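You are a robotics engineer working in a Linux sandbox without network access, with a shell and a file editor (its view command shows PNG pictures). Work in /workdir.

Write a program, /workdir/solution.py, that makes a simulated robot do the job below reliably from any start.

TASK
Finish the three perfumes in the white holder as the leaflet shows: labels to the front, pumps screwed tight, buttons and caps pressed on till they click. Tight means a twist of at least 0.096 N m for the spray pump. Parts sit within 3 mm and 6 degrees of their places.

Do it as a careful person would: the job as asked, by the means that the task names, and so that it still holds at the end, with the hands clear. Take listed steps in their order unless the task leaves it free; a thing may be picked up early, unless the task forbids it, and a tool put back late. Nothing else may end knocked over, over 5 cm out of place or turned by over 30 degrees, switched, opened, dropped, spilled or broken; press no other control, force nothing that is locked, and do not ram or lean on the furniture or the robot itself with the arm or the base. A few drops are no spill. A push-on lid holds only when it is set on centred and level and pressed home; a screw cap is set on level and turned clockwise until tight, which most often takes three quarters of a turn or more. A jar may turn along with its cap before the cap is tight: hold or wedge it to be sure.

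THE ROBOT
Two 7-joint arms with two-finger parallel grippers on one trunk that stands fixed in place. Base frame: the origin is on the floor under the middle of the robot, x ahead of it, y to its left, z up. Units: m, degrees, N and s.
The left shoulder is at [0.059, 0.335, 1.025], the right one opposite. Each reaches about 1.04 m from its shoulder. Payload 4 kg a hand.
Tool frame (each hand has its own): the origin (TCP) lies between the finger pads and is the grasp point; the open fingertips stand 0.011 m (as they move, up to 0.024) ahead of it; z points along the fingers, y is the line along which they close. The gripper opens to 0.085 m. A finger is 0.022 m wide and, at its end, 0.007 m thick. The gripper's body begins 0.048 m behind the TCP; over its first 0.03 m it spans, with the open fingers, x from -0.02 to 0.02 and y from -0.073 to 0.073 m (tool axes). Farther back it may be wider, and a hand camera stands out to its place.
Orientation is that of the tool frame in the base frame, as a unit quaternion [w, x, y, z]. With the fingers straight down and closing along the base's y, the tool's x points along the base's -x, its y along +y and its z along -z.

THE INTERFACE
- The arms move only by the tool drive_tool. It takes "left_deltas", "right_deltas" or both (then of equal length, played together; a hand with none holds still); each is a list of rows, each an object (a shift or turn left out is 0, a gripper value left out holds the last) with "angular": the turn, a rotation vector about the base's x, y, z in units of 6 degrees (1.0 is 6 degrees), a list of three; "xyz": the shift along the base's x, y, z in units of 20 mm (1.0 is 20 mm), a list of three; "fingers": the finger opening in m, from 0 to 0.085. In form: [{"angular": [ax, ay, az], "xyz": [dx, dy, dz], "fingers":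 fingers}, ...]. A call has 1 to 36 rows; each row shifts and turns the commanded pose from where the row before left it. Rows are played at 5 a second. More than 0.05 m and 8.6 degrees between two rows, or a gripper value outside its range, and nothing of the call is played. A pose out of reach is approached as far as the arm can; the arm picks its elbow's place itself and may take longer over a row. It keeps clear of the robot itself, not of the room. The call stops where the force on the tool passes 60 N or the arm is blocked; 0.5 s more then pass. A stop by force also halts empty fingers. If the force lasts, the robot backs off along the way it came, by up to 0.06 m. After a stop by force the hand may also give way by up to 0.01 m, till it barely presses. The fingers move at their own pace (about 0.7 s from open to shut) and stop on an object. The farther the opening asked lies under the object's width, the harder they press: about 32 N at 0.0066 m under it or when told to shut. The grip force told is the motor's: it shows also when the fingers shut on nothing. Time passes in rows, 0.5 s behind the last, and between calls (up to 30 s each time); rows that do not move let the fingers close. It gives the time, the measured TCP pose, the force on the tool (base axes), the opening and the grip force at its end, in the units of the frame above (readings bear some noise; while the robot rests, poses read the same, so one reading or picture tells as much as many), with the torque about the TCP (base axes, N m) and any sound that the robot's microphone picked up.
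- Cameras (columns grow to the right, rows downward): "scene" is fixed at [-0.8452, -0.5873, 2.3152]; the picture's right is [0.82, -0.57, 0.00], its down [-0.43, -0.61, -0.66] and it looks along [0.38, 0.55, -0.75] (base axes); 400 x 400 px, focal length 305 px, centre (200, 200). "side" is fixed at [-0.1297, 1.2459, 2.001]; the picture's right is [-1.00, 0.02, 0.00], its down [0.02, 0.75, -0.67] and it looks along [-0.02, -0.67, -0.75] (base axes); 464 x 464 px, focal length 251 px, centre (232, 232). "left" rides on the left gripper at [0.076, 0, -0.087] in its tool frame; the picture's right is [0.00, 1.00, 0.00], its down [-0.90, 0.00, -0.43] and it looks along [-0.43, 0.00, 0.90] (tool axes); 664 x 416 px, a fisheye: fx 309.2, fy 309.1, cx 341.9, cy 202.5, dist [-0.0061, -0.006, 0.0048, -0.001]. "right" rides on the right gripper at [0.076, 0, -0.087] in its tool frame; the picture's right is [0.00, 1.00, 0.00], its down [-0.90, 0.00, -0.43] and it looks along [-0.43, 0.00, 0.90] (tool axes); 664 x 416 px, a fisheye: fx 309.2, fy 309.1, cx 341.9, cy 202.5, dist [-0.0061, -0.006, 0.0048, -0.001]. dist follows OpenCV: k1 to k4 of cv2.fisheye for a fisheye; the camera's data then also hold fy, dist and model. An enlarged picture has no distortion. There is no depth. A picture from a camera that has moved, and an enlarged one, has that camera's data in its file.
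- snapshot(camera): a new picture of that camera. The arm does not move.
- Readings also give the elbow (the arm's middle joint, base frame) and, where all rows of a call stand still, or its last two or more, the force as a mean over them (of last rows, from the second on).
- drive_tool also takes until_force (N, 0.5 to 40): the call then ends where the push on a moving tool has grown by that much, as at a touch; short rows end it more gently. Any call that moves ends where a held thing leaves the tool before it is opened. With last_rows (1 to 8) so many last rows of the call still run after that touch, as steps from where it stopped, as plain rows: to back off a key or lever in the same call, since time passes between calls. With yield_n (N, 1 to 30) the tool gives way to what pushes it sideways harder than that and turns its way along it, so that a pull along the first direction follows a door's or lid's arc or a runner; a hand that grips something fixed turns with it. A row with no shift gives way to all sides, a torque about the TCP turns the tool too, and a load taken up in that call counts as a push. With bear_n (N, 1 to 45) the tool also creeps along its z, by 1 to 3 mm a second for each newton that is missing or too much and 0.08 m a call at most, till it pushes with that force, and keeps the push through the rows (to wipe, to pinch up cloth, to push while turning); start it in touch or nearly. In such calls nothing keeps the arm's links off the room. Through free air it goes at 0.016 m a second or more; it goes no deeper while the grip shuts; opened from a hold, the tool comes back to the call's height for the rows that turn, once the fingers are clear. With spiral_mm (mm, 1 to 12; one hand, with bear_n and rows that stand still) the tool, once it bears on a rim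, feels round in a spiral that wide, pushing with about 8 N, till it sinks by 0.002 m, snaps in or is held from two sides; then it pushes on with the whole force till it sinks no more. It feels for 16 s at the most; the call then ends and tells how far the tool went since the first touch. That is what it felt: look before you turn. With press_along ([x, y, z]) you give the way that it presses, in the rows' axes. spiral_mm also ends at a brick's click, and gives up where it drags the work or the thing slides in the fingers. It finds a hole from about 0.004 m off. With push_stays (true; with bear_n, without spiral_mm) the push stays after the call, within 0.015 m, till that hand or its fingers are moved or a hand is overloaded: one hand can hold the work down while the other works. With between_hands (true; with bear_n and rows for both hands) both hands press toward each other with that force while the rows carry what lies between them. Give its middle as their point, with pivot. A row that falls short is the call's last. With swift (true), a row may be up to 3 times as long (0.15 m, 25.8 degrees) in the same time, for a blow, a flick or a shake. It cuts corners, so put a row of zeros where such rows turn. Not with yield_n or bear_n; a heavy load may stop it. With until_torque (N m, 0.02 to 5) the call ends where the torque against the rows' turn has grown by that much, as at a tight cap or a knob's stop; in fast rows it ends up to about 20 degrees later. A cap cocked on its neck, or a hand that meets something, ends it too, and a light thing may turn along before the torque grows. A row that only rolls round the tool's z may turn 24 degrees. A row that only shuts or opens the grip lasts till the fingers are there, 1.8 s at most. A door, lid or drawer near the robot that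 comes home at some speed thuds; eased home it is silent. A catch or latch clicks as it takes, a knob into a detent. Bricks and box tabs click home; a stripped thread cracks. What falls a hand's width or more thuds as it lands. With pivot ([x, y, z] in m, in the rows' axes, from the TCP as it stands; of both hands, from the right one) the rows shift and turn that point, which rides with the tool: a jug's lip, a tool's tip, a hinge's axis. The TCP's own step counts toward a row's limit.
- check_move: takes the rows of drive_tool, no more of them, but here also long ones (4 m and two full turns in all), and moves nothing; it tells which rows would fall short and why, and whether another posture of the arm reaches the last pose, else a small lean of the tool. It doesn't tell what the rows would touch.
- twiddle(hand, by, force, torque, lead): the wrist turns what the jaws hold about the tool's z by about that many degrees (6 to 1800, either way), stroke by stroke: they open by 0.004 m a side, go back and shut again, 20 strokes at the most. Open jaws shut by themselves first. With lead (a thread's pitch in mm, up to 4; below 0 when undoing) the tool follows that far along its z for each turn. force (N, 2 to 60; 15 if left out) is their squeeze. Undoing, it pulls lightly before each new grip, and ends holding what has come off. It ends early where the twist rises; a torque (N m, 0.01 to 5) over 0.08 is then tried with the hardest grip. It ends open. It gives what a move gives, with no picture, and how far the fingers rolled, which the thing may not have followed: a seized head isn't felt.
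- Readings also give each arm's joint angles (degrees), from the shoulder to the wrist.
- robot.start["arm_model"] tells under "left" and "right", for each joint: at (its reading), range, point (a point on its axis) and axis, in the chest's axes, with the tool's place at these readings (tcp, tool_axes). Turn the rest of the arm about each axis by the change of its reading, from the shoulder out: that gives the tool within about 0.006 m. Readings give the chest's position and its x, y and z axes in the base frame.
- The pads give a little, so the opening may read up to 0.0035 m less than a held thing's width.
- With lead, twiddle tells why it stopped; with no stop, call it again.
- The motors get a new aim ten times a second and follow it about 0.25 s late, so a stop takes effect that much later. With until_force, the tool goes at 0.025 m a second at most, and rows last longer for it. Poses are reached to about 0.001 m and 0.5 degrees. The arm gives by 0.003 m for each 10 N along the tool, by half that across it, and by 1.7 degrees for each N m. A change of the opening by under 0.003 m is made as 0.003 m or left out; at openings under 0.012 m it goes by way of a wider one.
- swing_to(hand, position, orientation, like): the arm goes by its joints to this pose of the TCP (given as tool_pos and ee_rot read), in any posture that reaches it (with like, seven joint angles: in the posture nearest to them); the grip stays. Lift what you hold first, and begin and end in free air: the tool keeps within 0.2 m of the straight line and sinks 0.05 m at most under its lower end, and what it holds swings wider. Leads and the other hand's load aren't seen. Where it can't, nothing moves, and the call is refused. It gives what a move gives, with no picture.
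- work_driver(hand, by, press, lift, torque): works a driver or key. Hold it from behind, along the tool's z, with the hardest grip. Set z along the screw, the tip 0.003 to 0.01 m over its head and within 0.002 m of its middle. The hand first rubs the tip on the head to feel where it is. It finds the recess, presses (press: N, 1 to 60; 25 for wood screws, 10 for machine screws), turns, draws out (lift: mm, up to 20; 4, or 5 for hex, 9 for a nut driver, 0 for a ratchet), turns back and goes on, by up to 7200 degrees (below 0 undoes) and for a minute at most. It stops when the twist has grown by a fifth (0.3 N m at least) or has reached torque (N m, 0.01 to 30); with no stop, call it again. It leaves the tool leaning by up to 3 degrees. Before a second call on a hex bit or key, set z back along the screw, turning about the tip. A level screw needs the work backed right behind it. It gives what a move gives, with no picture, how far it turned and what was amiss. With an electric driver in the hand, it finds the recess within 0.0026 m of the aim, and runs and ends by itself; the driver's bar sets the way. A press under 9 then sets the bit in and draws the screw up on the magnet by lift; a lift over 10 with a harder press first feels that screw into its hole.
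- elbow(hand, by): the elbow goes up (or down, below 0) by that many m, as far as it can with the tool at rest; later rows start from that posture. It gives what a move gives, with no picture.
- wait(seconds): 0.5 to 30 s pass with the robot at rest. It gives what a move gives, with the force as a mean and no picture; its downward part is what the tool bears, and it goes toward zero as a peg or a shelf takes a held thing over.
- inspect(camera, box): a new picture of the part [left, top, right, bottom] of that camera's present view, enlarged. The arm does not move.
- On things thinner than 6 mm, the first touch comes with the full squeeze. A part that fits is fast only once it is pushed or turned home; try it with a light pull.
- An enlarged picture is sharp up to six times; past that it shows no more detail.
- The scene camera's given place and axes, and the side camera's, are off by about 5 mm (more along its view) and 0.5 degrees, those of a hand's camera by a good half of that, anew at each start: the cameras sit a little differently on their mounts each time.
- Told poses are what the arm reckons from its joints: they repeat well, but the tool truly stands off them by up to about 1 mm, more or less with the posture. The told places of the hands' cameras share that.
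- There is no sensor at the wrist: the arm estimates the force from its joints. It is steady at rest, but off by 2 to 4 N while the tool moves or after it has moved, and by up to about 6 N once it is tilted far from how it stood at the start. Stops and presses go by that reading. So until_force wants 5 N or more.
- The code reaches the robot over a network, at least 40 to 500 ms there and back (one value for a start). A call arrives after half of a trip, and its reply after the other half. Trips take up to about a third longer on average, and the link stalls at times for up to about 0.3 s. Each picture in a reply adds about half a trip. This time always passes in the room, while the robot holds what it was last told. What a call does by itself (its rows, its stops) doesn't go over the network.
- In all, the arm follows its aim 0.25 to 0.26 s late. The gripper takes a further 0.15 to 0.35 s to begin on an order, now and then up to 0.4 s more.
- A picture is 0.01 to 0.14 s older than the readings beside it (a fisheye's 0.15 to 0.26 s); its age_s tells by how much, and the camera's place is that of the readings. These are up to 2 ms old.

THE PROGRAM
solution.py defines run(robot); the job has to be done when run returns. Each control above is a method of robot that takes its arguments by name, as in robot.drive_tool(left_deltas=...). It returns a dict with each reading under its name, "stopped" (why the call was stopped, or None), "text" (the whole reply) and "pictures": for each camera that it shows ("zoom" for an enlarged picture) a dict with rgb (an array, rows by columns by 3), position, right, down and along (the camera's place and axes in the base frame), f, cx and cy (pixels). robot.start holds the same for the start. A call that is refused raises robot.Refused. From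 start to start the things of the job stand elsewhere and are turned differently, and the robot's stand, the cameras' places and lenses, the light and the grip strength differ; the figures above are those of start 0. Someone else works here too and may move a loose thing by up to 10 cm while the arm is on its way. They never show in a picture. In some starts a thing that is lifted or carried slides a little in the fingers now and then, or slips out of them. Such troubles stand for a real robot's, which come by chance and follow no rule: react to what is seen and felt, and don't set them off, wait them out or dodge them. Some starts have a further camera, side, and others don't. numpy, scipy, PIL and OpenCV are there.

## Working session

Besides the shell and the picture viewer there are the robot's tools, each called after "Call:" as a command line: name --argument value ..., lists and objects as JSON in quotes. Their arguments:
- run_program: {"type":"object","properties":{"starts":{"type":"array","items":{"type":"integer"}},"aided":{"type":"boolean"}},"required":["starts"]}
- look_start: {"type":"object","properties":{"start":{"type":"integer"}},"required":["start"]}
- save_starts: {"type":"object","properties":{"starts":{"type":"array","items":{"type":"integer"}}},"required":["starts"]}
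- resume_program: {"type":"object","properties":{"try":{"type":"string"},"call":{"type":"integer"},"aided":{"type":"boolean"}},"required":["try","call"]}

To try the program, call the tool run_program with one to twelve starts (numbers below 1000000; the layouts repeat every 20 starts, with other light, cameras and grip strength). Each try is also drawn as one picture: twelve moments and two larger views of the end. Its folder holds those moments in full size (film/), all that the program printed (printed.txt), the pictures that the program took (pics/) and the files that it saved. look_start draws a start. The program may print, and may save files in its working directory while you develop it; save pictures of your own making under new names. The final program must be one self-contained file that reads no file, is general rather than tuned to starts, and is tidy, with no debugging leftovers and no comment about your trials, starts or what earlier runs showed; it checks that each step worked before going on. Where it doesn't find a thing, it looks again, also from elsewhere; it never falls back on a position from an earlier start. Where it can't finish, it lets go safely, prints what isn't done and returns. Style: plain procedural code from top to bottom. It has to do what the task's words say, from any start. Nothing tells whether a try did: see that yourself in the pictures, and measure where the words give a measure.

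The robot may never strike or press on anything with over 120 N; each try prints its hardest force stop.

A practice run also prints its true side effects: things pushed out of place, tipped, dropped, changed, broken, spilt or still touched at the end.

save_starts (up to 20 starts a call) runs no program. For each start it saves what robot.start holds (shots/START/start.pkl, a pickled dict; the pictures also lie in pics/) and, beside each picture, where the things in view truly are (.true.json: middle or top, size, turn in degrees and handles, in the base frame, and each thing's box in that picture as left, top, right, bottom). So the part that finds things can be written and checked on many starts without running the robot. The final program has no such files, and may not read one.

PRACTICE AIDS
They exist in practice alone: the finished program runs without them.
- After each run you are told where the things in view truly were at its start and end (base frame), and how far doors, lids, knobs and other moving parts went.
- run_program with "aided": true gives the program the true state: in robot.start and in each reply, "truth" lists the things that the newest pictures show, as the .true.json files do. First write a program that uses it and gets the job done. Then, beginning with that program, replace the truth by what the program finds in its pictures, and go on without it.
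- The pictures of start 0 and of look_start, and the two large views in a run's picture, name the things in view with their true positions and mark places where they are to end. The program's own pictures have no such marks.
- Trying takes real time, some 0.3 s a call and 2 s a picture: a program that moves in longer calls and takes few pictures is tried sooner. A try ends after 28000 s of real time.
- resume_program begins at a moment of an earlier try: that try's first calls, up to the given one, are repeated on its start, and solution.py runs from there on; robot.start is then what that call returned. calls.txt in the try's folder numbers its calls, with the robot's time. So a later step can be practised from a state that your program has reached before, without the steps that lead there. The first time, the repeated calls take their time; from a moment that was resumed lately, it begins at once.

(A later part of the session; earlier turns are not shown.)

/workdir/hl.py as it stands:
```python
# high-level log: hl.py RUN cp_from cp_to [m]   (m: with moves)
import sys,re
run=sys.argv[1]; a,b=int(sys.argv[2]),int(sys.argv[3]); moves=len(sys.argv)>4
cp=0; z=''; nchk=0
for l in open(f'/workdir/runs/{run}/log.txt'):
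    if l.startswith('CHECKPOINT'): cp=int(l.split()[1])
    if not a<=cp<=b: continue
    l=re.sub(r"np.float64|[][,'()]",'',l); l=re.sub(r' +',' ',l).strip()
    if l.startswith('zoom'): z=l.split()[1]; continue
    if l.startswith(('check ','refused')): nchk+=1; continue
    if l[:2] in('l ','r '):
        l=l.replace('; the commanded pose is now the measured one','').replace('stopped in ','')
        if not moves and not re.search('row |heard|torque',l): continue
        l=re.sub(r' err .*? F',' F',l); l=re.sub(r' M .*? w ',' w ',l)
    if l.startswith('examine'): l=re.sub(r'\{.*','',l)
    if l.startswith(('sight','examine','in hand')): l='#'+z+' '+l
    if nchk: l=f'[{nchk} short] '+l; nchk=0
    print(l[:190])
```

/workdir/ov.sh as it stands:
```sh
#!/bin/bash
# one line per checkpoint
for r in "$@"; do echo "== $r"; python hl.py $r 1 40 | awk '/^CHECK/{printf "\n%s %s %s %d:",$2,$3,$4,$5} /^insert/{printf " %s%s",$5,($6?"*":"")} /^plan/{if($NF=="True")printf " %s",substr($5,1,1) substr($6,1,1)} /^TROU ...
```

```bash
cd /workdir && cat src/i_plan.py src/j_handle.py src/k_job.py
```

```text
# ----------------------------------------------------------- planning grasps

def support(key):
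    colour, kind = key
    return HOLDER if kind == 'bottle' else (colour, SEATS[kind][0])


def seat(key, below=None):
    """Where a part belongs on the thing below it."""
    colour, kind = key
    below = S['things'][support(key)] if below is None else below
    return below @ pose((0, POCKETS[colour] * (kind == 'bottle'), SEATS[kind][1] * MM))


def pad_pose(span, tilt, low, depth):
    """The tool in a part's frame, with the pads' lowest corner at `low` and their foremost `depth` past the axis."""
    R, side = hand_turn(0, tilt), np.copysign(1, tilt)
    corners = np.array([(-0.011, 0, fingertip(span)), (0.011, 0, fingertip(span))]) @ R.T
    return pose((side * (depth - (side * corners[:, 0]).max()), 0, low - corners[:, 2].min()), R)


def with_openings(kind, G, span, cost, **more):
    """A grasp with the fingers opened wide, and with them opened just enough."""
    return [dict(G=G, span=span, opening=round(span + spare, 3), kind=kind, cost=cost + extra, **more)
            for spare, extra in ((0.011, 0), (0.006, 0.7))]


def stand_off(kind, U, hold, span):
    """The least shift from the seat at which the camera sees the seat past the fingers and the part in them."""
    ahead = rot(Z, hand_angles(U[:3, :3])[0]) @ X
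    offsets = np.array(list(itertools.product(range(-30, 61, 5), (0, 12, 24))))
    shifts = ((offsets[:, 1:] + SEATS[kind][2] + 10) * Z - offsets[:, :1] * ahead) * MM
    ring = (U @ hold)[:3, 3] + circle(0, 0, *AIMS[kind][::-1])[1:] * MM
    points = place(np.linalg.inv(U), (ring - shifts[:, None]).reshape(-1, 3))
    angles = np.degrees(np.arctan2(*(points - EYE).T[::2]))
    seen = (-58 < angles) & (angles < 5) & ~hidden(shape(boxes=jaws(span)), points, EYE, 0.0005)
    seen &= ~hidden(SHAPES[kind], *(place(np.linalg.inv(hold), p) for p in (points, EYE)), 0.001)
    return shifts[(np.minimum(seen.reshape(len(shifts), -1).mean(1), 0.9) - np.linalg.norm(offsets, axis=1) / 200).argmax()]


@functools.cache
def fitting_grasps(kind):
    """The grasps in which a part can be put in its place."""
    width_mm, (bottom, top), lows, depths = GRIPS[kind]
    sides = ((0, 46), (180, 46), (90, 30), (270, 30)) if kind == 'bottle' else ((0, width_mm),)
    found = []
    for (turn, span), tilt, low, depth in itertools.product(sides, TILTS, lows, depths):
        G = pose(R=rot(Z, turn)) @ pad_pose(span * MM, tilt, low * MM, depth * MM)
        x, _, z = place(np.linalg.inv(G), np.outer(np.arange(bottom, top) + 0.5, Z) * MM).T
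        past = (fingertip(span * MM) - z)[(abs(x) < 0.0105) & (z < fingertip(span * MM) - 0.001)] / MM
        if len(past) >= 6:
            cost = 2 * max(0, 1 - len(past) / min(top - bottom, 20)) + 3 * np.exp(-past.mean() / 1.8) + 0.01 * abs(depth - 11)
            trouble = abs(tilt - 30 * (kind == 'button')) / 150 + (abs(tilt) / 100) ** 8 + 2.5 * (tilt < 0)
            away = stand_off(kind, G, np.linalg.inv(G), span * MM) @ G[:3, :3]
            found += with_openings(kind, G, span * MM, cost, trouble=trouble, away=away)
    return found


@functools.cache
def shifting_grasps(kind):
    """The grasps in which a part can be set down elsewhere: also from its other end, end to end, by its tube or its boss."""
    found = list(fitting_grasps(kind))
    if kind != 'pump':
        centre = SHAPES[kind]['centre']
        found += [dict(way, G=pose(centre, rot(X, 180)) @ pose(-centre) @ way['G']) for way in found]
    if kind in ('cap', 'button'):
        length = SHAPES[kind]['corners'][:, 2].max()
        for flip, depth in itertools.product((90, -90), GRIPS[kind][3][:2]):
            G = pose((fingertip(length) - depth * MM, 0, length / 2), rot(X, flip) @ hand_turn(0, -90))
            found += with_openings(kind, G, length, 0.5)
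    if kind == 'pump':
        holds = ((22.2, 7.5, 6.5, 1.0), (22.2, 9.5, 4, 1.5), (3, -38, 8, 2.5), (3, -52, 8, 2.7), (14, 17, 5, 3.5))
        for (span, low, depth, cost), tilt, flip in itertools.product(holds, (60, 75, 90, 100, 110, 125), (1, -1)):
            if span < 10 or 90 < tilt < 120:
                found += with_openings(kind, pad_pose(span * MM, flip * tilt, low * MM, depth * MM), span * MM, cost)
    return found


def way_out(U):
    """The steepest way up along the pads."""
    return unit(Z - U[:3, 1] * U[2, 1])


def cramp(maps, U, shifts, points):
    """What it costs that the points come close to other things while the tool moves by these shifts."""
    return CRAMP[room(maps, (place(U, points) + np.array(shifts)[:, None]).reshape(-1, 3))]


def stances(T, way, maps, key=None):
    """The poses that hold a part at T in this grasp (with `key`: on its seat), as (cost, hand, pose), the best first."""
    hold, found = np.linalg.inv(way['G']), []
    points = np.vstack([hand_points(way['opening']), hand_points(way['span'])[:400]])
    for spin in [0] if way['kind'] == 'bottle' else range(0, 360, 15 if abs(T[2, 2]) > 0.9 else 6):
        U = T @ pose(R=rot(Z, spin)) @ way['G']
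        if U[2, 2] > (0.05 if key else -0.15) or abs(U[2, 1]) > 0.45:
            continue
        away = U[:3, :3] @ way['away'] if key else HOVER * way_out(U)
        efforts = [(max(strain(hand, U), strain(hand, moved(U, away))), hand) for hand in HANDS]
        if min(efforts)[0] < np.inf:
            cost = cramp(maps, U, [0 * Z, away * 0.4, away], points) + 3 * abs(U[2, 1])
            if key:
                cost += way['trouble'] + cramp(maps, U, [away, away * [0.5, 0.5, 1]], part_points(key[1], hold))
            else:
                cost += 1.5 * (1 + U[2, 2])
            found += [(cost + effort, hand, U) for effort, hand in efforts if cost + effort < np.inf]
    return sorted(found, key=lambda stance: stance[0])


def own_stack(key):
    return [other for other in S['fitted'] if other[0] == key[0]] + [key]


def pairs(way, picks, puts):
    """The best ways to pick and put with one hand, as (cost, hand, grasp, pick pose, put pose)."""
    return [(way['cost'] + pick[0] + put[0] + 0.2 * (hand not in S['out']), hand, way, pick[2], put[2]) for hand in HANDS
            for pick in [pick for pick in picks if pick[1] == hand][:2] for put in [put for put in puts if put[1] == hand][:5:2]]


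def direct_plans(key, T):
    """Ways to bring a part from T to its seat, the best first."""
    here, there, found = skylines([key]), skylines(own_stack(key)), []
    for way in fitting_grasps(key[1]):
        picks = stances(T, way, here)
        if picks:
            found += pairs(way, picks, stances(seat(key), way, there, key))
    return sorted(found, key=lambda plan: plan[0])


def free_places(key, near):
    """Poses in which a part could rest on the table with room all round it."""
    cells = ground()
    free = (skylines([key])[0][2::4, 2::4] == 0) & on_table(cells, -0.02)
    space = np.minimum(cv2.distanceTransform(free.astype(np.uint8), cv2.DIST_L2, 5) * 0.004, 0.1)
    merit = np.where(on_table(cells, 0.05) & (cells[..., 0] < 0.72) & (space > 0.04),
                     space - 0.08 * np.linalg.norm(cells - near, axis=-1) - 0.15 * abs(cells[..., 0] - 0.58), -np.inf)
    found = []
    while len(found) < 4 and merit.max() > -np.inf:
        found.append(cells[np.unravel_index(merit.argmax(), merit.shape)])
        merit[np.linalg.norm(cells - found[-1], axis=-1) < 0.1] = -np.inf
    rests = attitudes(key[1])[:None if key[1] == 'bottle' else 2]
    return [spun(moved(A, spot), spot, turn) for spot in found for A in rests
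            for turn in range(0, 1 if upright(A) and key[1] != 'bottle' else 360, 45)]


def relay_plans(key, T):
    """Ways to set a part down where it can be taken better, the best first; the cost counts the way on from there."""
    maps, found = skylines([key]), []
    picks = [(way, stances(T, way, maps)) for way in shifting_grasps(key[1])]
    picks = sorted((pick for pick in picks if pick[1]), key=lambda pick: pick[0]['cost'] + pick[1][0][0])[:10]
    for there in free_places(key, T[:3, 3]):
        plans = [plan for way, stance in picks for plan in pairs(way, stance, stances(there, way, maps))]
        if plans:
            found.append((min(plan[0] for plan in plans) + 2 * np.linalg.norm((there - T)[:3, 3]), there, plans))
    good = []
    for _, there, plans in sorted(found, key=lambda option: option[0])[:30]:
        onward = min([plan[0] for plan in direct_plans(key, there)[:1]] + [6])
        good += [(plan[0] + onward, *plan[1:]) for plan in plans]
        if onward < 2 and len(good) > 20:
            break
    return sorted(good, key=lambda plan: plan[0])


# ------------------------------------------------------ picking up and setting down

def refit(view, key, T, rise):
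    """Fit a thing that should be near T, and at its height within about `rise` mm; gives (pose, clearness)."""
    kind = key[1]
    view = among(view, {other: T for other, T in S['things'].items() if other not in own_stack(key)})
    if S['held']:
        view['covers'].append((SHAPES[S['held'][0][1]], view['tool'] @ S['held'][1]))
    turn = 10 if kind in STEPS else 0.5
    near = fit_near([view], kind, T, 0.005, turn)[1]
    found, clear, evidence = refine([view], form_of(kind, T), near, pose(middle(kind, near)), (3, 3, rise, 0, 0, turn / 2), 0.0015)
    log('sight', key, found[:3, 3], np.round(1000 * (found - T)[:3, 3], 1), clear, round(evidence * 1000))
    return found, clear * (evidence > 0.006)


def sight(hand, key, T, rise=0.3, centre=None):
    """Find a thing near T in a new picture from where the hand is."""
    form = form_of(key[1], T)
    S['tag'] = 'sight', key, T, rise
    centre = place(T, form['centre']) if centre is None else centre
    return refit(zoom(hand, centre, min(0.13, 0.02 + 2.3 * form['radius'])), key, T, rise)


def look_in_hand(hand):
    """Measure how the part lies between the pads now; tells whether it shows there."""
    key, hold = S['held']
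    form, U = SHAPES[key[1]], tool(hand)
    S['tag'] = 'held', key, hold
    view = zoom(hand, place(U @ hold, form['centre']), 0.02 + 2.3 * form['radius'])
    U = tool(hand)
    axes = U @ pose(middle(key[1], hold) * [1, 0, 1], rot(Y, -41))
    fits = [(*refine([view], form, U @ hold, axes, (2, 0.4, 1, 0.7, 2, 0.7), 0.001), 1.15)]
    # It may have slid or turned between the pads; of fits that are as good, the nearest counts.
    far = min(0.024, form['radius'])
    shifts = np.array([(x, y, 0) for x in np.arange(-far, far, 0.0006) for y in (-0.0006, 0, 0.0006)]) @ axes[:3, :3].T
    for depth in np.arange(-4, 7) / 6:
        poses = [nudged(U @ hold, axes, np.array([0, 0, depth * far / MM, 0, turn, 0])) for turn in range(-24, 25, 3)]
        T = search([view], form, poses, shifts, 0.0006)[1]
        fits.append((*refine([view], form, T, axes, (2, 0.4, 1.5, 0.7, 3, 0.7), 0.001), 1 - 0.2 * abs(depth)))
    T, clear, _, _ = max(fits, key=lambda fit: fit[2] * fit[3] if fit[2] > 0 else -1)
    if key[1] == 'pump':
        poses = [nudged(T, T @ pose(0.01 * Z), np.r_[0, 0, 0, lean * unit(np.cross(Z, U[:3, 1] @ T[:3, :3]))]) for lean in np.arange(-5, 5.1, 0.5)]
        T, clear, _ = refine([view], form, search([view], form, poses, np.zeros((1, 3)), 0.0006)[1], axes, (1, 0.4, 1, 0.7, 1, 0.7), 0.001)
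    change = np.linalg.inv(axes) @ T @ np.linalg.inv(U @ hold) @ axes
    log('in hand', key, np.round(1000 * change[:3, 3], 1), np.round(rotvec(change[:3, :3]), 1), round(clear, 2), 'first', round(fits[0][1], 2), [round(1000 * f[2]) for f in fits])
    if clear > 0.33:
        S['held'] = key, np.linalg.inv(U) @ T
    return clear > 0.33


def reach_for(hand, key, U, rise=0.3):
    """From above the grasp U, bring the open fingers round a part, following it by sight."""
    grasp = np.linalg.inv(S['things'][key]) @ U
    for stages in ((0.012, 0.004, 0), (0,), (0,), ()):
        T, clear = sight(hand, key, S['things'][key], rise)
        if clear < 0.35:
            raise Trouble('it is no longer there')
        S['things'][key], U = T, T @ grasp
        miss = np.linalg.inv(U) @ tool(hand)
        if (abs(miss[:3, 3]) < (0.001, 0.0015, 0.001)).all() and angle_between(U, tool(hand)) < 4:
            return
        creep(hand, [moved(U, height * way_out(U)) for height in stages], until_force=9)
    if (tool(hand) - U)[2, 3] > 0.002:
        raise Trouble('the fingers met something on the way down')


def holding(hand):
    return S['span'] - 0.0025 < width(hand) < S['span'] + 0.002


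def pick(hand, key, way, U):
    grasp = np.linalg.inv(S['things'][key]) @ U
    reach_for(hand, key, U)
    S['span'] = way['span']
    grip(hand, max(0, way['span'] - 0.004))
    if not holding(hand):
        grip(hand, way['opening'])
        way['cost'] += 1
        raise Trouble('the fingers did not close on it')
    # The pads centre the part and square it up.
    S['origin'] = S['things'].pop(key)
    hold = np.linalg.inv(tool(hand)) @ S['origin']
    point = place(hold, grasp[:3, 3])
    S['held'] = key, pose(point * [1, 0, 1], swing((hold @ grasp)[:3, 1], Y)) @ pose(-point) @ hold


def let_go(hand, T, opening):
    """Open the fingers round a part that now rests at T, and draw them back."""
    S['things'][S['held'][0]], S['held'] = T, None
    grip(hand, opening)
    drive(hand, [moved(tool(hand), HOVER * way_out(tool(hand)))], 0.015)


def fetch(key):
    """Pick a part up; gives the hand, its opening, the pose for putting the part down and whether that is on its seat."""
    T = S['things'][key]
    plans = [(*plan, True) for plan in direct_plans(key, T)]
    for patient in (False, True):
        if patient or not plans or plans[0][0] > 3.3:
            plans = sorted(plans + [(plan[0] + 1, *plan[1:], False) for plan in relay_plans(key, T)], key=lambda plan: plan[0])
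        maps = skylines([key])
        for cost, hand, way, U, V, final in plans[:15]:
            hold = np.linalg.inv(U) @ T
            away = V[:3, :3] @ way['away'] if final else 0.02 * way_out(V)
            points = np.vstack([hand_points(way['span']), part_points(key[1], hold)])
            carry = next(ways(hand, U, moved(V, away), maps, points, True), None)
            log('plan', key, cost, hand, final, way['span'], way['opening'], np.round(hand_angles(U[:3, :3])), np.round(hand_angles(V[:3, :3])), np.round(1000 * way['G'][:3, 3]), bool(carry))
            if carry:
                use(hand)
                if travel(hand, moved(U, HOVER * way_out(U)), [U, *thinned(carry), V, aloft(hand, V)], way['opening']):
                    pick(hand, key, way, U)
                    return hand, way['opening'], V @ np.linalg.inv(U) @ T, final
        plans = plans[15:]
    raise Trouble('no hand can take it where it is')


def set_down(hand, opening, T):
    """Bring the held part to rest at T on the table."""
    V = T @ np.linalg.inv(S['held'][1])
    if not travel(hand, moved(V, 0.02 * way_out(V)), [V]):
        return False
    if width(hand) > 0.01:
        look_in_hand(hand)
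    V = T @ np.linalg.inv(S['held'][1])
    creep(hand, [moved(V, 0.006 * way_out(V))], until_force=8)
    creep(hand, [moved(V, -0.0005 * Z)], 0.002, until_force=6)
    let_go(hand, T, opening)
    return True


def put_aside(hand):
    """Set the held part down where it came from or wherever there is room; failing that, on what is right below it."""
    key, hold = S['held']
    way = dict(G=np.linalg.inv(hold), span=S['span'], opening=round(S['span'] + 0.011, 3), kind=key[1])
    maps = skylines()
    places = free_places(key, tool(hand)[:3, 3]) + ([S['origin']] if S['origin'][2, 3] < TABLE + 0.05 else [])
    options = [(cost, U) for T in places for cost, side, U in stances(T, way, maps) if side == hand]
    if not any(set_down(hand, way['opening'], U @ hold) for _, U in sorted(options, key=lambda option: option[0])[:40]):
        drive(hand, [at_height(tool(hand), TABLE)], 0.005, until_force=8)
        let_go(hand, tool(hand) @ hold, way['opening'])


# ------------------------------------------------------------ fitting parts

def seating_pose(key, T, below):
    """The tool pose that puts the held part, now at T, on its seat; a round part keeps its turn."""
    target = seat(key, below)
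    if key[1] != 'bottle':
        target = pose(target[:3, 3], swing(T[:3, 2], Z) @ T[:3, :3])
    return target @ np.linalg.inv(S['held'][1])


def line_up(hand, key, T):
    """Hover beside the seat and measure the part in the fingers and what it goes on; gives the seating pose."""
    below = support(key)
    for _ in range(3):
        V = seating_pose(key, T, S['things'][below])
        hover = moved(V, stand_off(key[1], V, S['held'][1], S['span']))
        if np.linalg.norm((hover - tool(hand))[:3, 3]) < 0.07 and angle_between(hover, tool(hand)) < 30:
            creep(hand, [at_height(tool(hand), max(hover[2, 3], tool(hand)[2, 3])), hover])
        elif not travel(hand, hover, [V]):
            raise Trouble('its place cannot be reached')
        if holding(hand) and key[1] != 'pump':
            grip(hand, S['span'] - 0.01)
        if not holding(hand) or not look_in_hand(hand):
            raise Trouble('it slipped out')
        known = S['things'][below]
        found, clear = sight(hand, below, known, 0.8, seat(key)[:3, 3] if below == HOLDER else None)
        if clear < 0.4 or np.linalg.norm((found - known)[:3, 3]) > (0.007 if below == HOLDER else 0.0045):
            found = known
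        S['things'][below] = at_height(found, known[2, 3])
        T = tool(hand) @ S['held'][1]
        V = seating_pose(key, T, found)
        if angle_between(V, tool(hand)) < 5:
            break
    pads = place(V, hand_points(S['span'])[:400])
    if pads[:, 2].min() < seat(key, found)[2, 3] + {'bottle': 22, 'pump': -2, 'button': -1.7, 'cap': 2}[key[1]] * MM:
        raise Trouble('it has slid too far in the fingers')
    return V


def short_of(hand, V):
    return (tool(hand) - V)[2, 3] / MM


def insert(hand, kind, V):
    """Lower the held part onto its seat and push; tells whether it went home. A button or cap must click."""
    entry = SEATS[kind][2]
    S['heard'] = ''
    creep(hand, [moved(V, (entry + height) * MM * Z) for height in (10, 6, 2.5)])
    log('   miss', np.round(1000 * (tool(hand) - V)[:3, 3], 1))
    # Each stage: the height to go to, the step (both in mm) and the force that ends it.
    stages = {'bottle': ((11, 1.5, 8), (-1.5, 3, 8)), 'pump': ((58, 2, 7), (18, 5, 7), (9, 2, 7), (1.5, 1.5, 7)),
              'button': ((-8, 1, 10),), 'cap': ((18, 5, 9), (-10, 1.5, 13))}[kind]
    all(creep(hand, [moved(V, height * MM * Z)], step * MM, until_force=newtons) for height, step, newtons in stages)
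    if kind == 'bottle' and short_of(hand, V) > 6:
        rows = [{'xyz': [0, 0, 0]}] * 3
        note(hand, S['robot'].drive_tool(**{hand + '_deltas': rows}, bear_n=10, spiral_mm=4, press_along=[0, 0, -1]))
    if kind in ('bottle', 'pump'):
        log('insert', kind, np.round(1000 * (tool(hand) - V)[:3, 3], 1))
        return short_of(hand, V) < 6.5
    if 'snap' not in S['heard'] and -3 < short_of(hand, V) < 3:
        drive(hand, [moved(V, -0.014 * Z)], 0.001, until_force=15)
    log('insert', kind, np.round(1000 * (tool(hand) - V)[:3, 3], 1), S['heard'])
    if 'snap' not in S['heard']:
        # It may still catch as the push eases; then it must not be lifted any farther.
        S['aim'][hand] = pressed = tool(hand)
        drive(hand, [moved(pressed, 0.006 * Z)], 0.002)
        rest(hand)
        if 'snap' in S['heard']:
            drive(hand, [pressed], 0.002, until_force=6)
    return 'snap' in S['heard']


def put_in_place(hand, key, opening, T):
    """Seat the held part and let go of it. If it does not go in where it is seen, try round about."""
    kind = key[1]
    for x, y in ((0, 0), (0, 0), (1, 0), (-1, 0), (0, 1), (0, -1)):
        V = line_up(hand, key, T)
        T = V @ S['held'][1]
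        aside = rot(Z, hand_angles(V[:3, :3])[0]) @ (x, y, 0) * (1.2 if kind == 'button' else 2) * MM
        home = insert(hand, kind, moved(V, aside))
        if not holding(hand):
            raise Trouble('it slipped out')
        if home:
            S['seated'].add(key)
            return let_go(hand, seat(key), opening)
        S['aim'][hand] = tool(hand)
        drive(hand, [moved(at_height(tool(hand), V[2, 3]), (SEATS[kind][2] + 10) * MM * Z)], 0.01)
    raise Trouble('it does not go into its place')


def screw(key):
    """Take a pump that sits on its bottle from above, and screw it tight."""
    way = dict(G=pad_pose(0.0222, 0, 0.003, 0.011), span=0.0222, opening=0.033, kind='pump')
    T = S['things'][key]
    options = stances(T, way, skylines(own_stack(key)))
    for _, hand, U in sorted(options, key=lambda stance: stance[0] + 0.3 * (stance[1] not in S['out']))[:12]:
        use(hand)
        if travel(hand, moved(U, HOVER * Z), [U], way['opening']):
            break
    else:
        raise Trouble('no hand can take it from above')
    reach_for(hand, key, U, 2)
    for _ in range(3):
        reply = note(hand, S['robot'].twiddle(hand=hand, by=900, force=20, torque=0.16, lead=2))
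        S['rolled'][key] = S['rolled'].get(key, 0) + abs(reply['fingers rolled'])
        if reply['stopped'] and S['rolled'][key] > 540:
            break
    grip(hand, way['opening'])
    drive(hand, [moved(tool(hand), HOVER * Z)], 0.015)
    if 'torque asked' not in (reply['stopped'] or ''):
        raise Trouble('it does not get tight')


def confirm(key, rise=0.0):
    """Look whether a part sits on its seat, or `rise` above it; if it does not, it has to be found anew."""
    kind, hand = key[1], min(S['out'])
    T = moved(seat(key), rise * Z)
    for sides in ((), (180, 150, 210), (90, 270, 120, 240)):
        if sides:
            S['tag'] = 'sight', key, T, 2
            found, clear = refit(peer(middle(kind, T), sides, 35, 0.04 + 2.4 * form_of(kind, T)['radius'], own_stack(key)), key, T, 2)
        elif np.linalg.norm((tool(hand) - T)[:3, 3]) < 0.15:
            found, clear = sight(hand, key, T, 2)
        else:
            continue
        if clear > 0.4 and (abs(found - T)[:3, 3] < (0.0045, 0.0045, 0.003)).all():
            S['things'][key] = at_height(found, T[2, 3])
            return
    S['seated'].discard(key)
    S['things'].pop(key)
    raise Trouble('it does not sit in its place')


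def fit(key):
    """Bring one part from the table to its place and make it fast, or take it a step nearer to that."""
    if key not in S['seated']:
        locate(key)
        hand, opening, T, final = fetch(key)
        if not final:
            if not set_down(hand, opening, T):
                raise Trouble('it cannot be set down')
            return
        put_in_place(hand, key, opening, T)
    if key[1] == 'pump':
        confirm(key, 0.0035 * (key not in S['rolled']))
        screw(key)
    confirm(key)
    S['fitted'].add(key)


def recover():
    """After a mishap, get the hands free and clear of the work."""
    for hand in S['out']:
        while S['held'] and holding(hand):
            try:
                drive(hand, [moved(S['aim'][hand], 0.01 * Z)], 0.01)
                put_aside(hand)
            except Trouble as trouble:
                print(trouble)
        S['held'] = None
        drive(hand, [moved(S['aim'][hand], HOVER * way_out(tool(hand)))], 0.015)


# ------------------------------------------------------------------- the job

def first_look():
    for shift in LOOKOUTS:
        survey(shift)
        if HOLDER in S['things']:
            return
    raise Trouble('the holder is nowhere to be seen')


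def do_step(kind):
    """Fit this kind of part to each perfume that is ready for it. A part that gives trouble waits for its next turn."""
    for _ in range(8):
        for colour in ('purple', 'green', 'pink'):
            key = colour, kind
            if key in S['fitted'] | S['lost'] or any((colour, earlier) not in S['fitted'] for earlier in STEPS[:STEPS.index(kind)]):
                continue
            try:
                checkpoint(key)
                fit(key)
            except (Trouble, S['robot'].Refused) as trouble:
                print('%s %s: %s' % (*key, trouble))
                log('TROUBLE', key, trouble)
                if isinstance(trouble, Lost):
                    S['lost'].add(key)
                recover()


def run(robot):
    keys = [(colour, kind) for kind in STEPS for colour in POCKETS]
    if not resume(robot):
        begin(robot)
        first_look()
        for key in keys:
            if key not in S['things']:
                try:
                    locate(key)
                except Trouble as trouble:
                    print('%s %s: %s' % (*key, trouble))
    for kind in STEPS:
        do_step(kind)
    for hand in HANDS:
        park(hand)
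    for key in keys:
        if key not in S['fitted']:
            print('not done: the %s of the %s perfume' % key[::-1])
```

```bash
cd /workdir && cat src/g_clear.py src/h_look.py src/dbg.py
```

```text
# ------------------------------------------------------------- keeping clear
# What stands on the table is kept as a map of heights in mm, with cells of 1 mm.

def map_clutter(views, things):
    """Map all that is not part of the job: low things near the robot, boards that lean back farther off."""
    cells = ground()
    bare = np.any([lookup(view, ~foreign(view), cells) for view in views], 0)
    unseen = ~np.any([lookup(view, np.ones(view['rgb'].shape[:2]), cells) for view in views], 0) & (cells[..., 0] > 0.9)
    other = (np.any([lookup(view, unexplained(view, things, 0.005), cells) for view in views], 0) | unseen) & ~bare
    other = cv2.morphologyEx(other.astype(np.uint8), cv2.MORPH_OPEN, np.ones((3, 3)))
    other = cv2.morphologyEx(other, cv2.MORPH_CLOSE, np.ones((3, 3))) > 0
    depth = np.arange(len(cells))[:, None] * 4
    depth = cv2.dilate((depth - np.maximum.accumulate(depth * ~other)).astype(np.uint16), np.ones((1, 11)))
    S['clutter'] = (other * np.clip(2 * depth * (cells[..., 0] > 0.76), 50, 280)).astype(np.uint16)


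def cell(points):
    return ((np.asarray(points)[..., :2] - MAP[0]) / MM).astype(int)


def skylines(without=()):
    """The map of heights, grown by each of the margins."""
    top = np.kron(S['clutter'], np.ones((4, 4), np.uint16))
    solids = [place(T, hull) for key, T in S['things'].items() if key not in without for hull in form_of(key[1], T)['hulls']]
    for solid in sorted(solids, key=lambda solid: solid[:, 2].max()):
        cv2.fillConvexPoly(top, cv2.convexHull(cell(solid)[:, ::-1].astype(np.int32)), round((solid[:, 2].max() - TABLE) / MM))
    return [cv2.dilate(top + (top > 0) * np.uint16(min(m, 2)), cv2.getStructuringElement(cv2.MORPH_ELLIPSE, (2 * m + 1,) * 2)) for m in MARGINS]


def above(skyline, points):
    """How far the points lie above the map."""
    i, j = np.moveaxis(cell(points), -1, 0)
    return points[..., 2] - TABLE - MM * skyline[i.clip(0, skyline.shape[0] - 1), j.clip(0, skyline.shape[1] - 1)]


def room(maps, points):
    """The widest margin (mm) by which the points are clear of everything, or 0."""
    if points[:, 2].min() < TABLE + 0.001:
        return 0
    return next((m for m, skyline in zip(MARGINS[::-1], maps[::-1]) if above(skyline, points).min() > 0), 0)


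def skin(box, spacing):
    sides = [np.linspace(a, b, 2 + int((b - a) / spacing)) for a, b in box]
    points = np.stack(np.meshgrid(*sides), -1).reshape(-1, 3)
    return points[((points == box[:, 0]) | (points == box[:, 1])).any(1)]


@functools.cache
def hand_points(opening):
    """Points all over the hand; its body gets some room to spare."""
    boxes = gripper(opening)
    return np.vstack([skin(box, 0.004) for box in boxes[:4]] + [skin(box, 0.008) for box in boxes[4:9]]
                     + [skin(box + [-0.004, 0.004], 0.013) for box in boxes[9:]])


def part_points(kind, hold):
    """Points all over a part in the hand."""
    return place(hold, np.vstack([skin(np.column_stack([hull.min(0), hull.max(0)]), 0.006) for hull in SHAPES[kind]['hulls']]))


def twist(hand, T):
    """How far the hand's heading is from the middle of the wrist's range."""
    return wrap(hand_angles(T[:3, :3])[0] - bearing(hand, T[:3, 3]))


def awkward(hand):
    return abs(joints(hand)[4]) > 75 or joints(hand)[5] < 10


def straighten(hand):
    """Bring an empty arm whose wrist has wound itself up back into its plain posture, high over the table."""
    for by in (0.15, -0.15, 0):
        drive(hand, [at_height(tool(hand), max(tool(hand)[2, 3], 1.03))])
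        S['aim'][hand] = tool(hand)
        if tool(hand)[2, 3] > 0.98 or not by:
            break
        note(hand, S['robot'].elbow(hand=hand, by=by))
    note(hand, S['robot'].swing_to(hand=hand, position=[0.5, 0.8 * S['shoulder'][hand][1], 1.06], orientation=[0, 1, 0, 0],
                                   like=[*S['posture'][hand][:6], 0]))


def tracks(hand, a, b, loaded):
    """Ways between two (x, y, z, heading, tilt, lean) vectors: direct, turning halfway, and for a load also roundabout."""
    outward = ((a[:3] + b[:3]) / 2 - S['shoulder'][hand]) * [1, 1, 0]
    x, y, _ = S['shoulder'][hand] + unit(outward) * np.clip(np.linalg.norm(outward), 0.48, 0.56)
    x = max(x, S['edges'][0] + 0.06 if loaded else 0)
    yield [a, b]
    yield [a, *(np.r_[x, y, (a[2] + b[2]) / 2, v[3], (a[4:] + b[4:]) / 2 * loaded] for v in (a, b)), b]
    for u, v in np.random.default_rng(0).normal(0, 0.05, (24 * loaded, 2, 2)):
        yield [a, np.r_[a[:2] + u, a[2:]], np.r_[b[:2] + v, b[2:]], b]


def hug(hand, stops, skyline, points, loaded):
    """Poses along a track that pass over everything, and what they risk. A loaded hand stays low and over the table."""
    step = PACE[loaded]
    counts = [max(1, int(np.ceil(max(np.linalg.norm((v - u)[:2]) / step * 2, np.linalg.norm((v - u)[3:]) / 3.9))))
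              for u, v in zip(stops, stops[1:])]
    vectors = np.vstack([np.linspace(u, v, n, endpoint=False) for u, v, n in zip(stops, stops[1:], counts)] + [stops[-1]])
    poses = [pose(v[:3], hand_turn(*v[3:])) for v in vectors]
    gaps = np.array([(above(skyline, cloud).min(), cloud[:, 2].min() - TABLE) for cloud in (place(T, points) for T in poses)])
    heights = maximum_filter1d(vectors[:, 2] - gaps[:, 0] + 0.02, 5)
    if not loaded:
        heights = np.maximum(heights, [aloft(hand, T)[2, 3] for T in poses])
    falls = gaps[:, 1] + heights - vectors[:, 2] + 0.04 + 0.2 * ~on_table(vectors, 0.04)
    climbs = abs(np.diff(np.r_[stops[0][2], heights, stops[-1][2]])) / step * 2
    risk = falls @ (1 + (climbs[1:] + climbs[:-1]) / 2) if loaded else len(poses)
    return risk, [at_height(T, z) for T, z in zip(poses, heights)]


def ways(hand, start, goal, maps, points, loaded):
    """Paths that go straight up, across and straight down, the best first."""
    a, b = (np.r_[T[:3, 3], hand_angles(T[:3, :3])] for T in (start, goal))
    wound = twist(hand, start)
    if start is S['aim'][hand] and not awkward(hand):
        roll = -joints(hand)[6] * np.sign(S['shoulder'][hand][1])
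        wound = roll + wrap(wound - roll)
    turn = twist(hand, goal) + bearing(hand, b[:3]) - wound - bearing(hand, a[:3])
    for turn in [turn, turn - 360 * np.sign(turn)][:1 + (abs(turn) > 20)]:
        b[3] = a[3] + turn
        found = [hug(hand, stops, maps[-1], points, loaded) for stops in tracks(hand, a, b, loaded)]
        found = [way for way in found if all(0.26 < stretch(hand, T) < 0.731 for T in way[1][1:])]
        for _, poses in sorted(found, key=lambda way: way[0])[:3]:
            yield poses[:-1:2] + [poses[-1], goal]


def thinned(path):
    return path[:-2:1 + len(path) // 12] + path[-2:]


def travel(hand, goal, then=(), fingers=None):
    """Go through free air to `goal`, in a posture from which the poses `then` can be reached."""
    loaded = S['held'] is not None
    points = hand_points(round(max(width(hand), fingers or 0), 3))
    if loaded:
        points = np.vstack([points, part_points(S['held'][0][1], S['held'][1])])
    for way in ways(hand, S['aim'][hand], goal, skylines(), points, loaded):
        if feasible(hand, thinned(way) + list(then)):
            for leg, opening in ((way[:1], None), (way[1:-1], fingers)) + ((way[-1:], None),) * (not loaded):
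                if opening or any(not np.allclose(T, S['aim'][hand], atol=3e-4) for T in leg):
                    if drive(hand, leg, 1.1 * PACE[loaded], opening)['stopped']:
                        raise Trouble('a move was stopped: %s' % S['now']['stopped'])
            if loaded:
                drive(hand, way[-1:], 0.005, until_force=10)
            return True
    if loaded or not awkward(hand):
        return False
    straighten(hand)
    return not awkward(hand) and travel(hand, goal, then, fingers)


def park(hand):
    """Take a hand out of the other's way."""
    goal = pose((0.46, 0.52 * np.sign(S['shoulder'][hand][1]), 1.05), hand_turn(0))
    if hand in S['out'] and not travel(hand, goal):
        raise Trouble('the %s hand cannot be moved aside' % hand)
    S['out'].discard(hand)


def use(hand):
    park(HANDS[1 - HANDS.index(hand)])
    S['out'].add(hand)


def strain(hand, T):
    """How awkward a pose is for an arm; infinite if it is out of reach."""
    if not in_reach(hand, T):
        return np.inf
    return (max(0, stretch(hand, T) - 0.66) / 0.06) ** 2 + (abs(twist(hand, T)) / 150) ** 4


# ------------------------------------------------------------------ looking

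def prepare(hand):
    """Calibrate a hand's camera, with the bare table behind the fingers."""
    use(hand)
    for y in (0.44, 0.3, 0.15) if hand == 'left' else (-0.12, -0.04, -0.2):
        if travel(hand, pose((0.6, y, 1.02), hand_turn(0, 45)), fingers=0.085):
            S['tag'] = 'finger'
            if calibrate(hand, zoom(hand, place(tool(hand), 0.005 * Z), 0.12)):
                return
    raise Trouble('the %s camera does not show its fingers' % hand)


def tiles(shift):
    """Pictures of the whole table from above."""
    views = []
    for hand, row in (('left', (0.66, 0.44, 0.22, 0.0)), ('right', (-0.22, -0.44))):
        if hand not in S['hue']:
            prepare(hand)
        use(hand)
        for y in row:
            spot = np.array([0.575, y, 1.09]) + shift
            if travel(hand, pose(spot, hand_turn(0, 17)), fingers=0.085):
                S['tag'] = 'tile'
                views.append(zoom(hand, np.array([0.68, spot[1], TABLE]), 0.44))
    return views


def survey(shift):
    """Find the things that are not yet in their places, and map the rest of the table; gives the pictures."""
    views = tiles(shift)
    if not S['hue']:
        for hand in HANDS:
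            learn_table(hand, [view for view in views if view['hand'] == hand])
        learn_edges(views)
    things = {key: T for key, T in S['things'].items() if key in S['fitted'] | S['seated']}
    identify(views, things)
    S['things'].update(things)
    map_clutter(views, S['things'])
    return views


def peer(point, sides, slant, size, without=()):
    """A close picture of a point from one of the sides (compass angles, the best first), slanted from the vertical."""
    maps, options = skylines(without), []
    for rank, side in enumerate(sides):
        eye = point + rot(Z, side) @ (np.tan(np.radians(slant)), 0, 1) * (1.03 - point[2])
        hiding = 3 * (above(maps[1], np.linspace(point, eye, 100)[2:]).min() < 0)
        for hand, heading, tilt in itertools.product(HANDS, range(0, 360, 30), (0, 20, 40)):
            R = hand_turn(heading, tilt)
            T = pose(eye - R @ S['mount'][hand][:3, 3], R)
            right, down, ahead = (point - eye) @ (T @ S['mount'][hand])[:3, :3]
            if -0.45 * ahead < down < 0.05 * ahead and abs(right) < 0.6 * ahead and in_reach(hand, T):
                effort = np.linalg.norm(rotvec(R @ tool(hand)[:3, :3].T)) / 180 + 0.5 * (hand not in S['out'])
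                options.append((hiding + 0.3 * (rank // 2) + strain(hand, T) + effort, hand, T))
    for _, hand, T in sorted(options, key=lambda option: option[0])[:12]:
        use(hand)
        if travel(hand, T):
            return zoom(hand, point, size)
    raise Trouble('there is no way to look closely')


def reversed_ends(kind, T):
    """A bottle turned half round, or a cap or button with its ends swapped."""
    centre = SHAPES[kind]['centre']
    return T @ pose(centre, rot(Z if kind == 'bottle' else X, 180)) @ pose(-centre)


def others(key):
    return {other: T for other, T in S['things'].items() if other != key}


def close_fit(view, kind, T):
    """The best fit of a part near T to a close picture, in whichever way it rests, as (pose, clearness)."""
    guesses = [T] if kind == 'pump' and upright(T) else [moved(A, [*middle(kind, T)[:2], TABLE]) for A in attitudes(kind)]
    poses = [fit_near([view], kind, guess, 0.009, 180)[1] for guess in guesses]
    if kind != 'pump':
        poses.append(fit_near([view], kind, reversed_ends(kind, poses[0]), 0.003, 10)[1])
    fits = [sharpen([view], kind, T) for T in poses]
    # From behind, the liquid's edges pass for a label; a label that faces the camera shows far more.
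    return max(fits, key=lambda fit: fit[2] / (1.3 if kind == 'bottle' and eye_in(view, fit[0])[0] < 0 else 1))[:2]


def telling_side(kind, T):
    """The way from which a part shows how it is turned: a bottle's label, or the foot of a lying part."""
    return -T[:3, 0] if abs(T[2, 2]) > 0.9 else -T[:3, 2]


def examine(key, T):
    """Look closely whether a part is at T, and note just how it rests."""
    colour, kind = key
    for _ in range(3):
        side = np.degrees(np.arctan2(*telling_side(kind, T)[1::-1]))
        sides = [side + a + b for a in (0, 30, -30, 50, -50) for b in (0, 180)]
        S['tag'] = key
        view = among(peer(middle(kind, T), sides, 35, 0.04 + 2.4 * SHAPES[kind]['radius'], [key]), others(key))
        T, clear = close_fit(view, kind, T)
        log('examine', key, T[:3, 3], T[:3, 2], clear, shares([view], kind, T))
        if clear < 0.42 or colour_of([view], kind, T) != colour:
            return False
        facing = abs(unit((view['T'][:3, 3] - middle(kind, T)) * [1, 1, 0]) @ telling_side(kind, T))
        if facing > 0.55 or kind == 'pump' or (kind != 'bottle' and abs(T[2, 2]) > 0.9):
            S['things'][key] = T
            return True
    return False


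def locate(key):
    """Make sure where a part is; if it is not where it was, search the table for it."""
    if key in S['things'] and examine(key, S['things'][key]):
        return
    for shift in LOOKOUTS:
        S['things'].pop(key, None)
        views = survey(shift)
        T = S['things'].pop(key, None)
        if (T is not None and examine(key, T)) or any(examine(key, T) for T in leads(views, key, S['things'])[:4]):
            return map_clutter(views, S['things'])
    raise Lost('it is nowhere to be seen')

import pickle, time
LOG = open('log.txt', 'w')
def log(*a):
    print(*[np.round(x, 4).tolist() if isinstance(x, np.ndarray) else (round(x, 4) if isinstance(x, float) else x) for x in a], file=LOG, flush=True)
_zoom = zoom
CNT = [0]
def zoom(hand, centre, size):
    v = _zoom(hand, centre, size)
    CNT[0] += 1
    w = {k: x for k, x in v.items() if k not in ('rgb', 'maps', 'covers')}
    w['png'] = cv2.imencode('.jpg', v['rgb'][:, :, ::-1], [1, 97, cv2.IMWRITE_JPEG_SAMPLING_FACTOR, cv2.IMWRITE_JPEG_SAMPLING_FACTOR_444])[1]
    w['rigid'] = True; w['centre'] = centre; w['truth'] = S['now'].get('truth'); w['tag'] = S.get('tag'); w['world'] = {k: S.get(k) for k in ('things', 'hue', 'edges', 'held', 'fitted', 'span')}
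    pickle.dump(w, open('v%03d.pkl' % CNT[0], 'wb'))
    log('  zoom', CNT[0], hand, S.get('tag') if isinstance(S.get('tag'), str) else S.get('tag')[:2])
    return v
_note = note
def note(hand, reply, aim=None):
    r = _note(hand, reply, aim)
    extra = {k: v for k, v in reply.items() if not k.startswith(('left_', 'right_', 'chest', 'left joints', 'right joints', 'stopped in')) and k not in ('t', 'text', 'pictures', 'truth', 'stopped')}
    log('   ', hand[0], reply['t'], tool(hand)[:3, 3], np.round(hand_angles(tool(hand)[:3, :3]), 1), 'err', None if aim is None else np.round(1000 * (tool(hand) - aim)[:3, 3], 1), 'F', force(hand), 'M', reply[hand + '_ft_torque'], 'w', width(hand), 'J', ' '.join('%d' % j for j in joints(hand)), ';', reply['stopped'] or '', extra or '')
    return r
_feasible = feasible
def feasible(hand, path):
    rows = [row for row, _ in rows_through(S['aim'][hand], path)]
    try:
        t = S['robot'].check_move(**{hand + '_deltas': rows})['text']
    except S['robot'].Refused as e:
        log('    refused', e); return False
    if 'fall short' in t: log('    check', len(rows), t[:150])
    return 'fall short' not in t
def say(r): log('      TEXT', ' | '.join(l for l in r['text'].split('\n') if not l.startswith(('left_', 'right_', 'chest', 't:', 'left joints', 'right joints'))))
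NCP = [0]
def checkpoint(key):
    NCP[0] += 1
    if NCP[0] > 26 or S['now']['t'] > 1350: raise SystemExit('too many attempts')
    log('CHECKPOINT', NCP[0], key, S['now']['t'], 'cpu', round(time.process_time()))
    state = {k: v for k, v in S.items() if k not in ('robot', 'now', 'lens')}
    state['lens'] = {h: dict(p, rgb=np.zeros(p['rgb'].shape, np.uint8)) for h, p in S['lens'].items()}
    import gzip; pickle.dump(state, gzip.open('s%03d.pkl.gz' % NCP[0], 'wb'))
RESUME = None
def resume(robot):
    if RESUME:
        import gzip; S.update(pickle.load(gzip.open(RESUME, 'rb')), robot=robot, now=robot.start)
    return RESUME
```

```bash
cd /workdir && ./ov.sh 026_start33 026_start34 026_start35 026_start44 2>&1 | cut -c1-600; grep -n "check " runs/026_start33/log.txt | cut -c1-220 | awk '{k=$0; sub(/^[0-9]+:/,"",k); c[k]++} END {for (k in c) print c[k], k}' | sort -rn | head -12
```

```text
== 026_start33

1 purple bottle 49: lT 1.0
2 green bottle 120: lT 2.0
3 pink bottle 175: lT 1.2
4 purple pump 224: rT 3.7 T:   no hand can take it from above
5 green pump 287: rT 3.8
6 pink pump 438: rT 1.9
7 purple pump 592: T:   no hand can take it from above
8 purple pump 602: T:   no hand can take it from above
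9 purple pump 608: T:   no hand can take it from above
10 purple pump 614: T:   no hand can take it from above
11 purple pump 621: T:   no hand can take it from above
12 purple pump 627: T:   no hand can take it from above
13 purple pump 633: T:   no hand can take it from above
14 green button 640: rT -0.3*
15 pink button 832: lT -2.4*
16 green cap 940: rF
17 pink cap 1002: lT
18 green cap 1068: rT -0.3*
19 pink cap 1173: lT 0.6*
== 026_start34

1 purple bottle 51: lT 2.6
2 green bottle 119: lT 2.0
3 pink bottle 171: lF
4 pink bottle 218: lT 1.9
5 purple pump 267: lT 2.2 T:   no hand can take it from above
6 green pump 327: rT 3.5
7 pink pump 477: rF
8 purple pump 527: T:   no hand can take it from above
9 pink pump 537: rT 3.3
10 purple pump 698: T:   no hand can take it from above
11 purple pump 708: T:   no hand can take it from above
12 purple pump 715: T:   no hand can take it from above
13 purple pump 722: T:   no hand can take it from above
14 purple pump 728: T:   no hand can take it from above
15 purple pump 735: T:   no hand can take it from above
16 green button 742: lT -0.4*
17 pink button 792: lT T:   it is no longer there
18 pink button 816: lT 0.2*
19 green cap 923: rF
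20 pink cap 979: rT 0.6*
21 green cap 1037: lT 0.2*
== 026_start35

1 purple bottle 42: lT 1.1
2 green bottle 105: lF
3 pink bottle 140: lT 1.6
4 green bottle 182: lT 2.1
5 purple pump 224: rT 2.1 T:   no hand can take it from above
6 green pump 281: rF
7 pink pump 319: rT 2.6
8 purple pump 462: T:   no hand can take it from above
9 green pump 470: rT 3.1
10 purple pump 605: T:   no hand can take it from above
11 purple pump 608: T:   no hand can take it from above
12 purple pump 611: T:   no hand can take it from above
13 purple pump 618: T:   no hand can take it from above
14 purple pump 623: T:   no hand can take it from above
15 purple pump 628: T:   no hand can take it from above
16 green button 633: lT -0.1*
17 pink button 674: lF
18 pink button 717: lT -0.6*
19 green cap 762: rT 0.5*
20 pink cap 815: rT 0.6*
== 026_start44

1 purple bottle 40: lF
2 green bottle 91: lT 1.7
3 pink bottle 131: lT 3.4
4 purple bottle 173: lT 1.7
5 purple pump 216: rT 2.7
6 green pump 278: rT 2.8
7 pink pump 327: rF
8 purple pump 362:
9 green pump 378:
10 pink pump 392: rT
11 purple pump 435:
12 green pump 451:
13 pink pump 465: rT
14 purple pump 509:
15 green pump 525:
16 pink pump 538: rT
17 purple pump 582:
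18 green pump 598:
19 pink pump 612: rT
20 purple pump 656:
21 green pump 672:
22 pink pump 686: rT
23 purple pump 731:
24 green pump 748:
25 pink pump 762: rT
26 purple pump 806:
46     check 26 left hand would fall short: row 8, 9, 10, 11, 12, 13, 14, 15, 16, 17, 18, 19, 20, 21, 22, 23, 24, 25, 26 (row 8: joint 1, 7 at its end (1 is at the sh
20     check 27 left hand would fall short: row 8, 9, 10, 11, 12, 13, 14, 15, 16, 17, 18, 19, 20, 21, 22, 23, 24, 25, 26, 27 (row 8: joint 1, 7 at its end (1 is at th
8     check 25 left hand would fall short: row 8, 9, 10, 11, 12, 13, 14, 15, 16, 17, 18, 19, 20, 21, 22, 23, 24, 25 (row 8: joint 1, 7 at its end (1 is at the should
7     check 28 left hand would fall short: row 8, 9, 10, 11, 12, 13, 14, 15, 16, 17, 18, 19, 20, 21, 22, 23 (row 8: joint 1, 7 at its end (1 is at the shoulder); sho
7     check 28 left hand would fall short: row 8, 9, 10, 11, 12, 13, 14, 15, 16, 17, 18, 19, 20, 21, 22 (row 8: joint 1, 7 at its end (1 is at the shoulder); short b
6     check 28 left hand would fall short: row 8, 9, 10, 11, 12, 13, 14, 15, 16, 17, 18, 19, 20, 21, 22, 23, 24, 25, 26, 27, 28 (row 8: joint 1, 7 at its end (1 is a
6     check 27 left hand would fall short: row 10, 11, 12, 13, 14, 15, 23, 24, 25, 26, 27 (row 10: joint 1 at its end (1 is at the shoulder); short by 0.008 m and 0.
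5     check 28 left hand would fall short: row 8, 9, 10, 11, 12, 13, 14, 15, 16, 17, 18, 19, 20, 21, 22, 24 (row 8: joint 1, 7 at its end (1 is at the shoulder); sho
5     check 28 left hand would fall short: row 8, 9, 10, 11, 12, 13, 14, 15, 16, 17, 18, 19, 20, 21, 22, 23, 24 (row 8: joint 1, 7 at its end (1 is at the shoulder);
4     check 27 left hand would fall short: row 11, 12, 13, 14, 15, 16, 17, 18, 19 (row 11: joint 1 at its end (1 is at the shoulder); short by 0.125 m and 13.0 degre
4     check 27 left hand would fall short: row 11, 12, 13, 14, 15, 16, 17, 18, 19 (row 11: joint 1 at its end (1 is at the shoulder); short by 0.121 m and 13.0 degre
4     check 27 left hand would fall short: row 10, 11, 12, 13, 14, 15, 23, 24, 25, 26, 27 (row 10: joint 1 at its end (1 is at the shoulder); short by 0.01 m and 0.0
```

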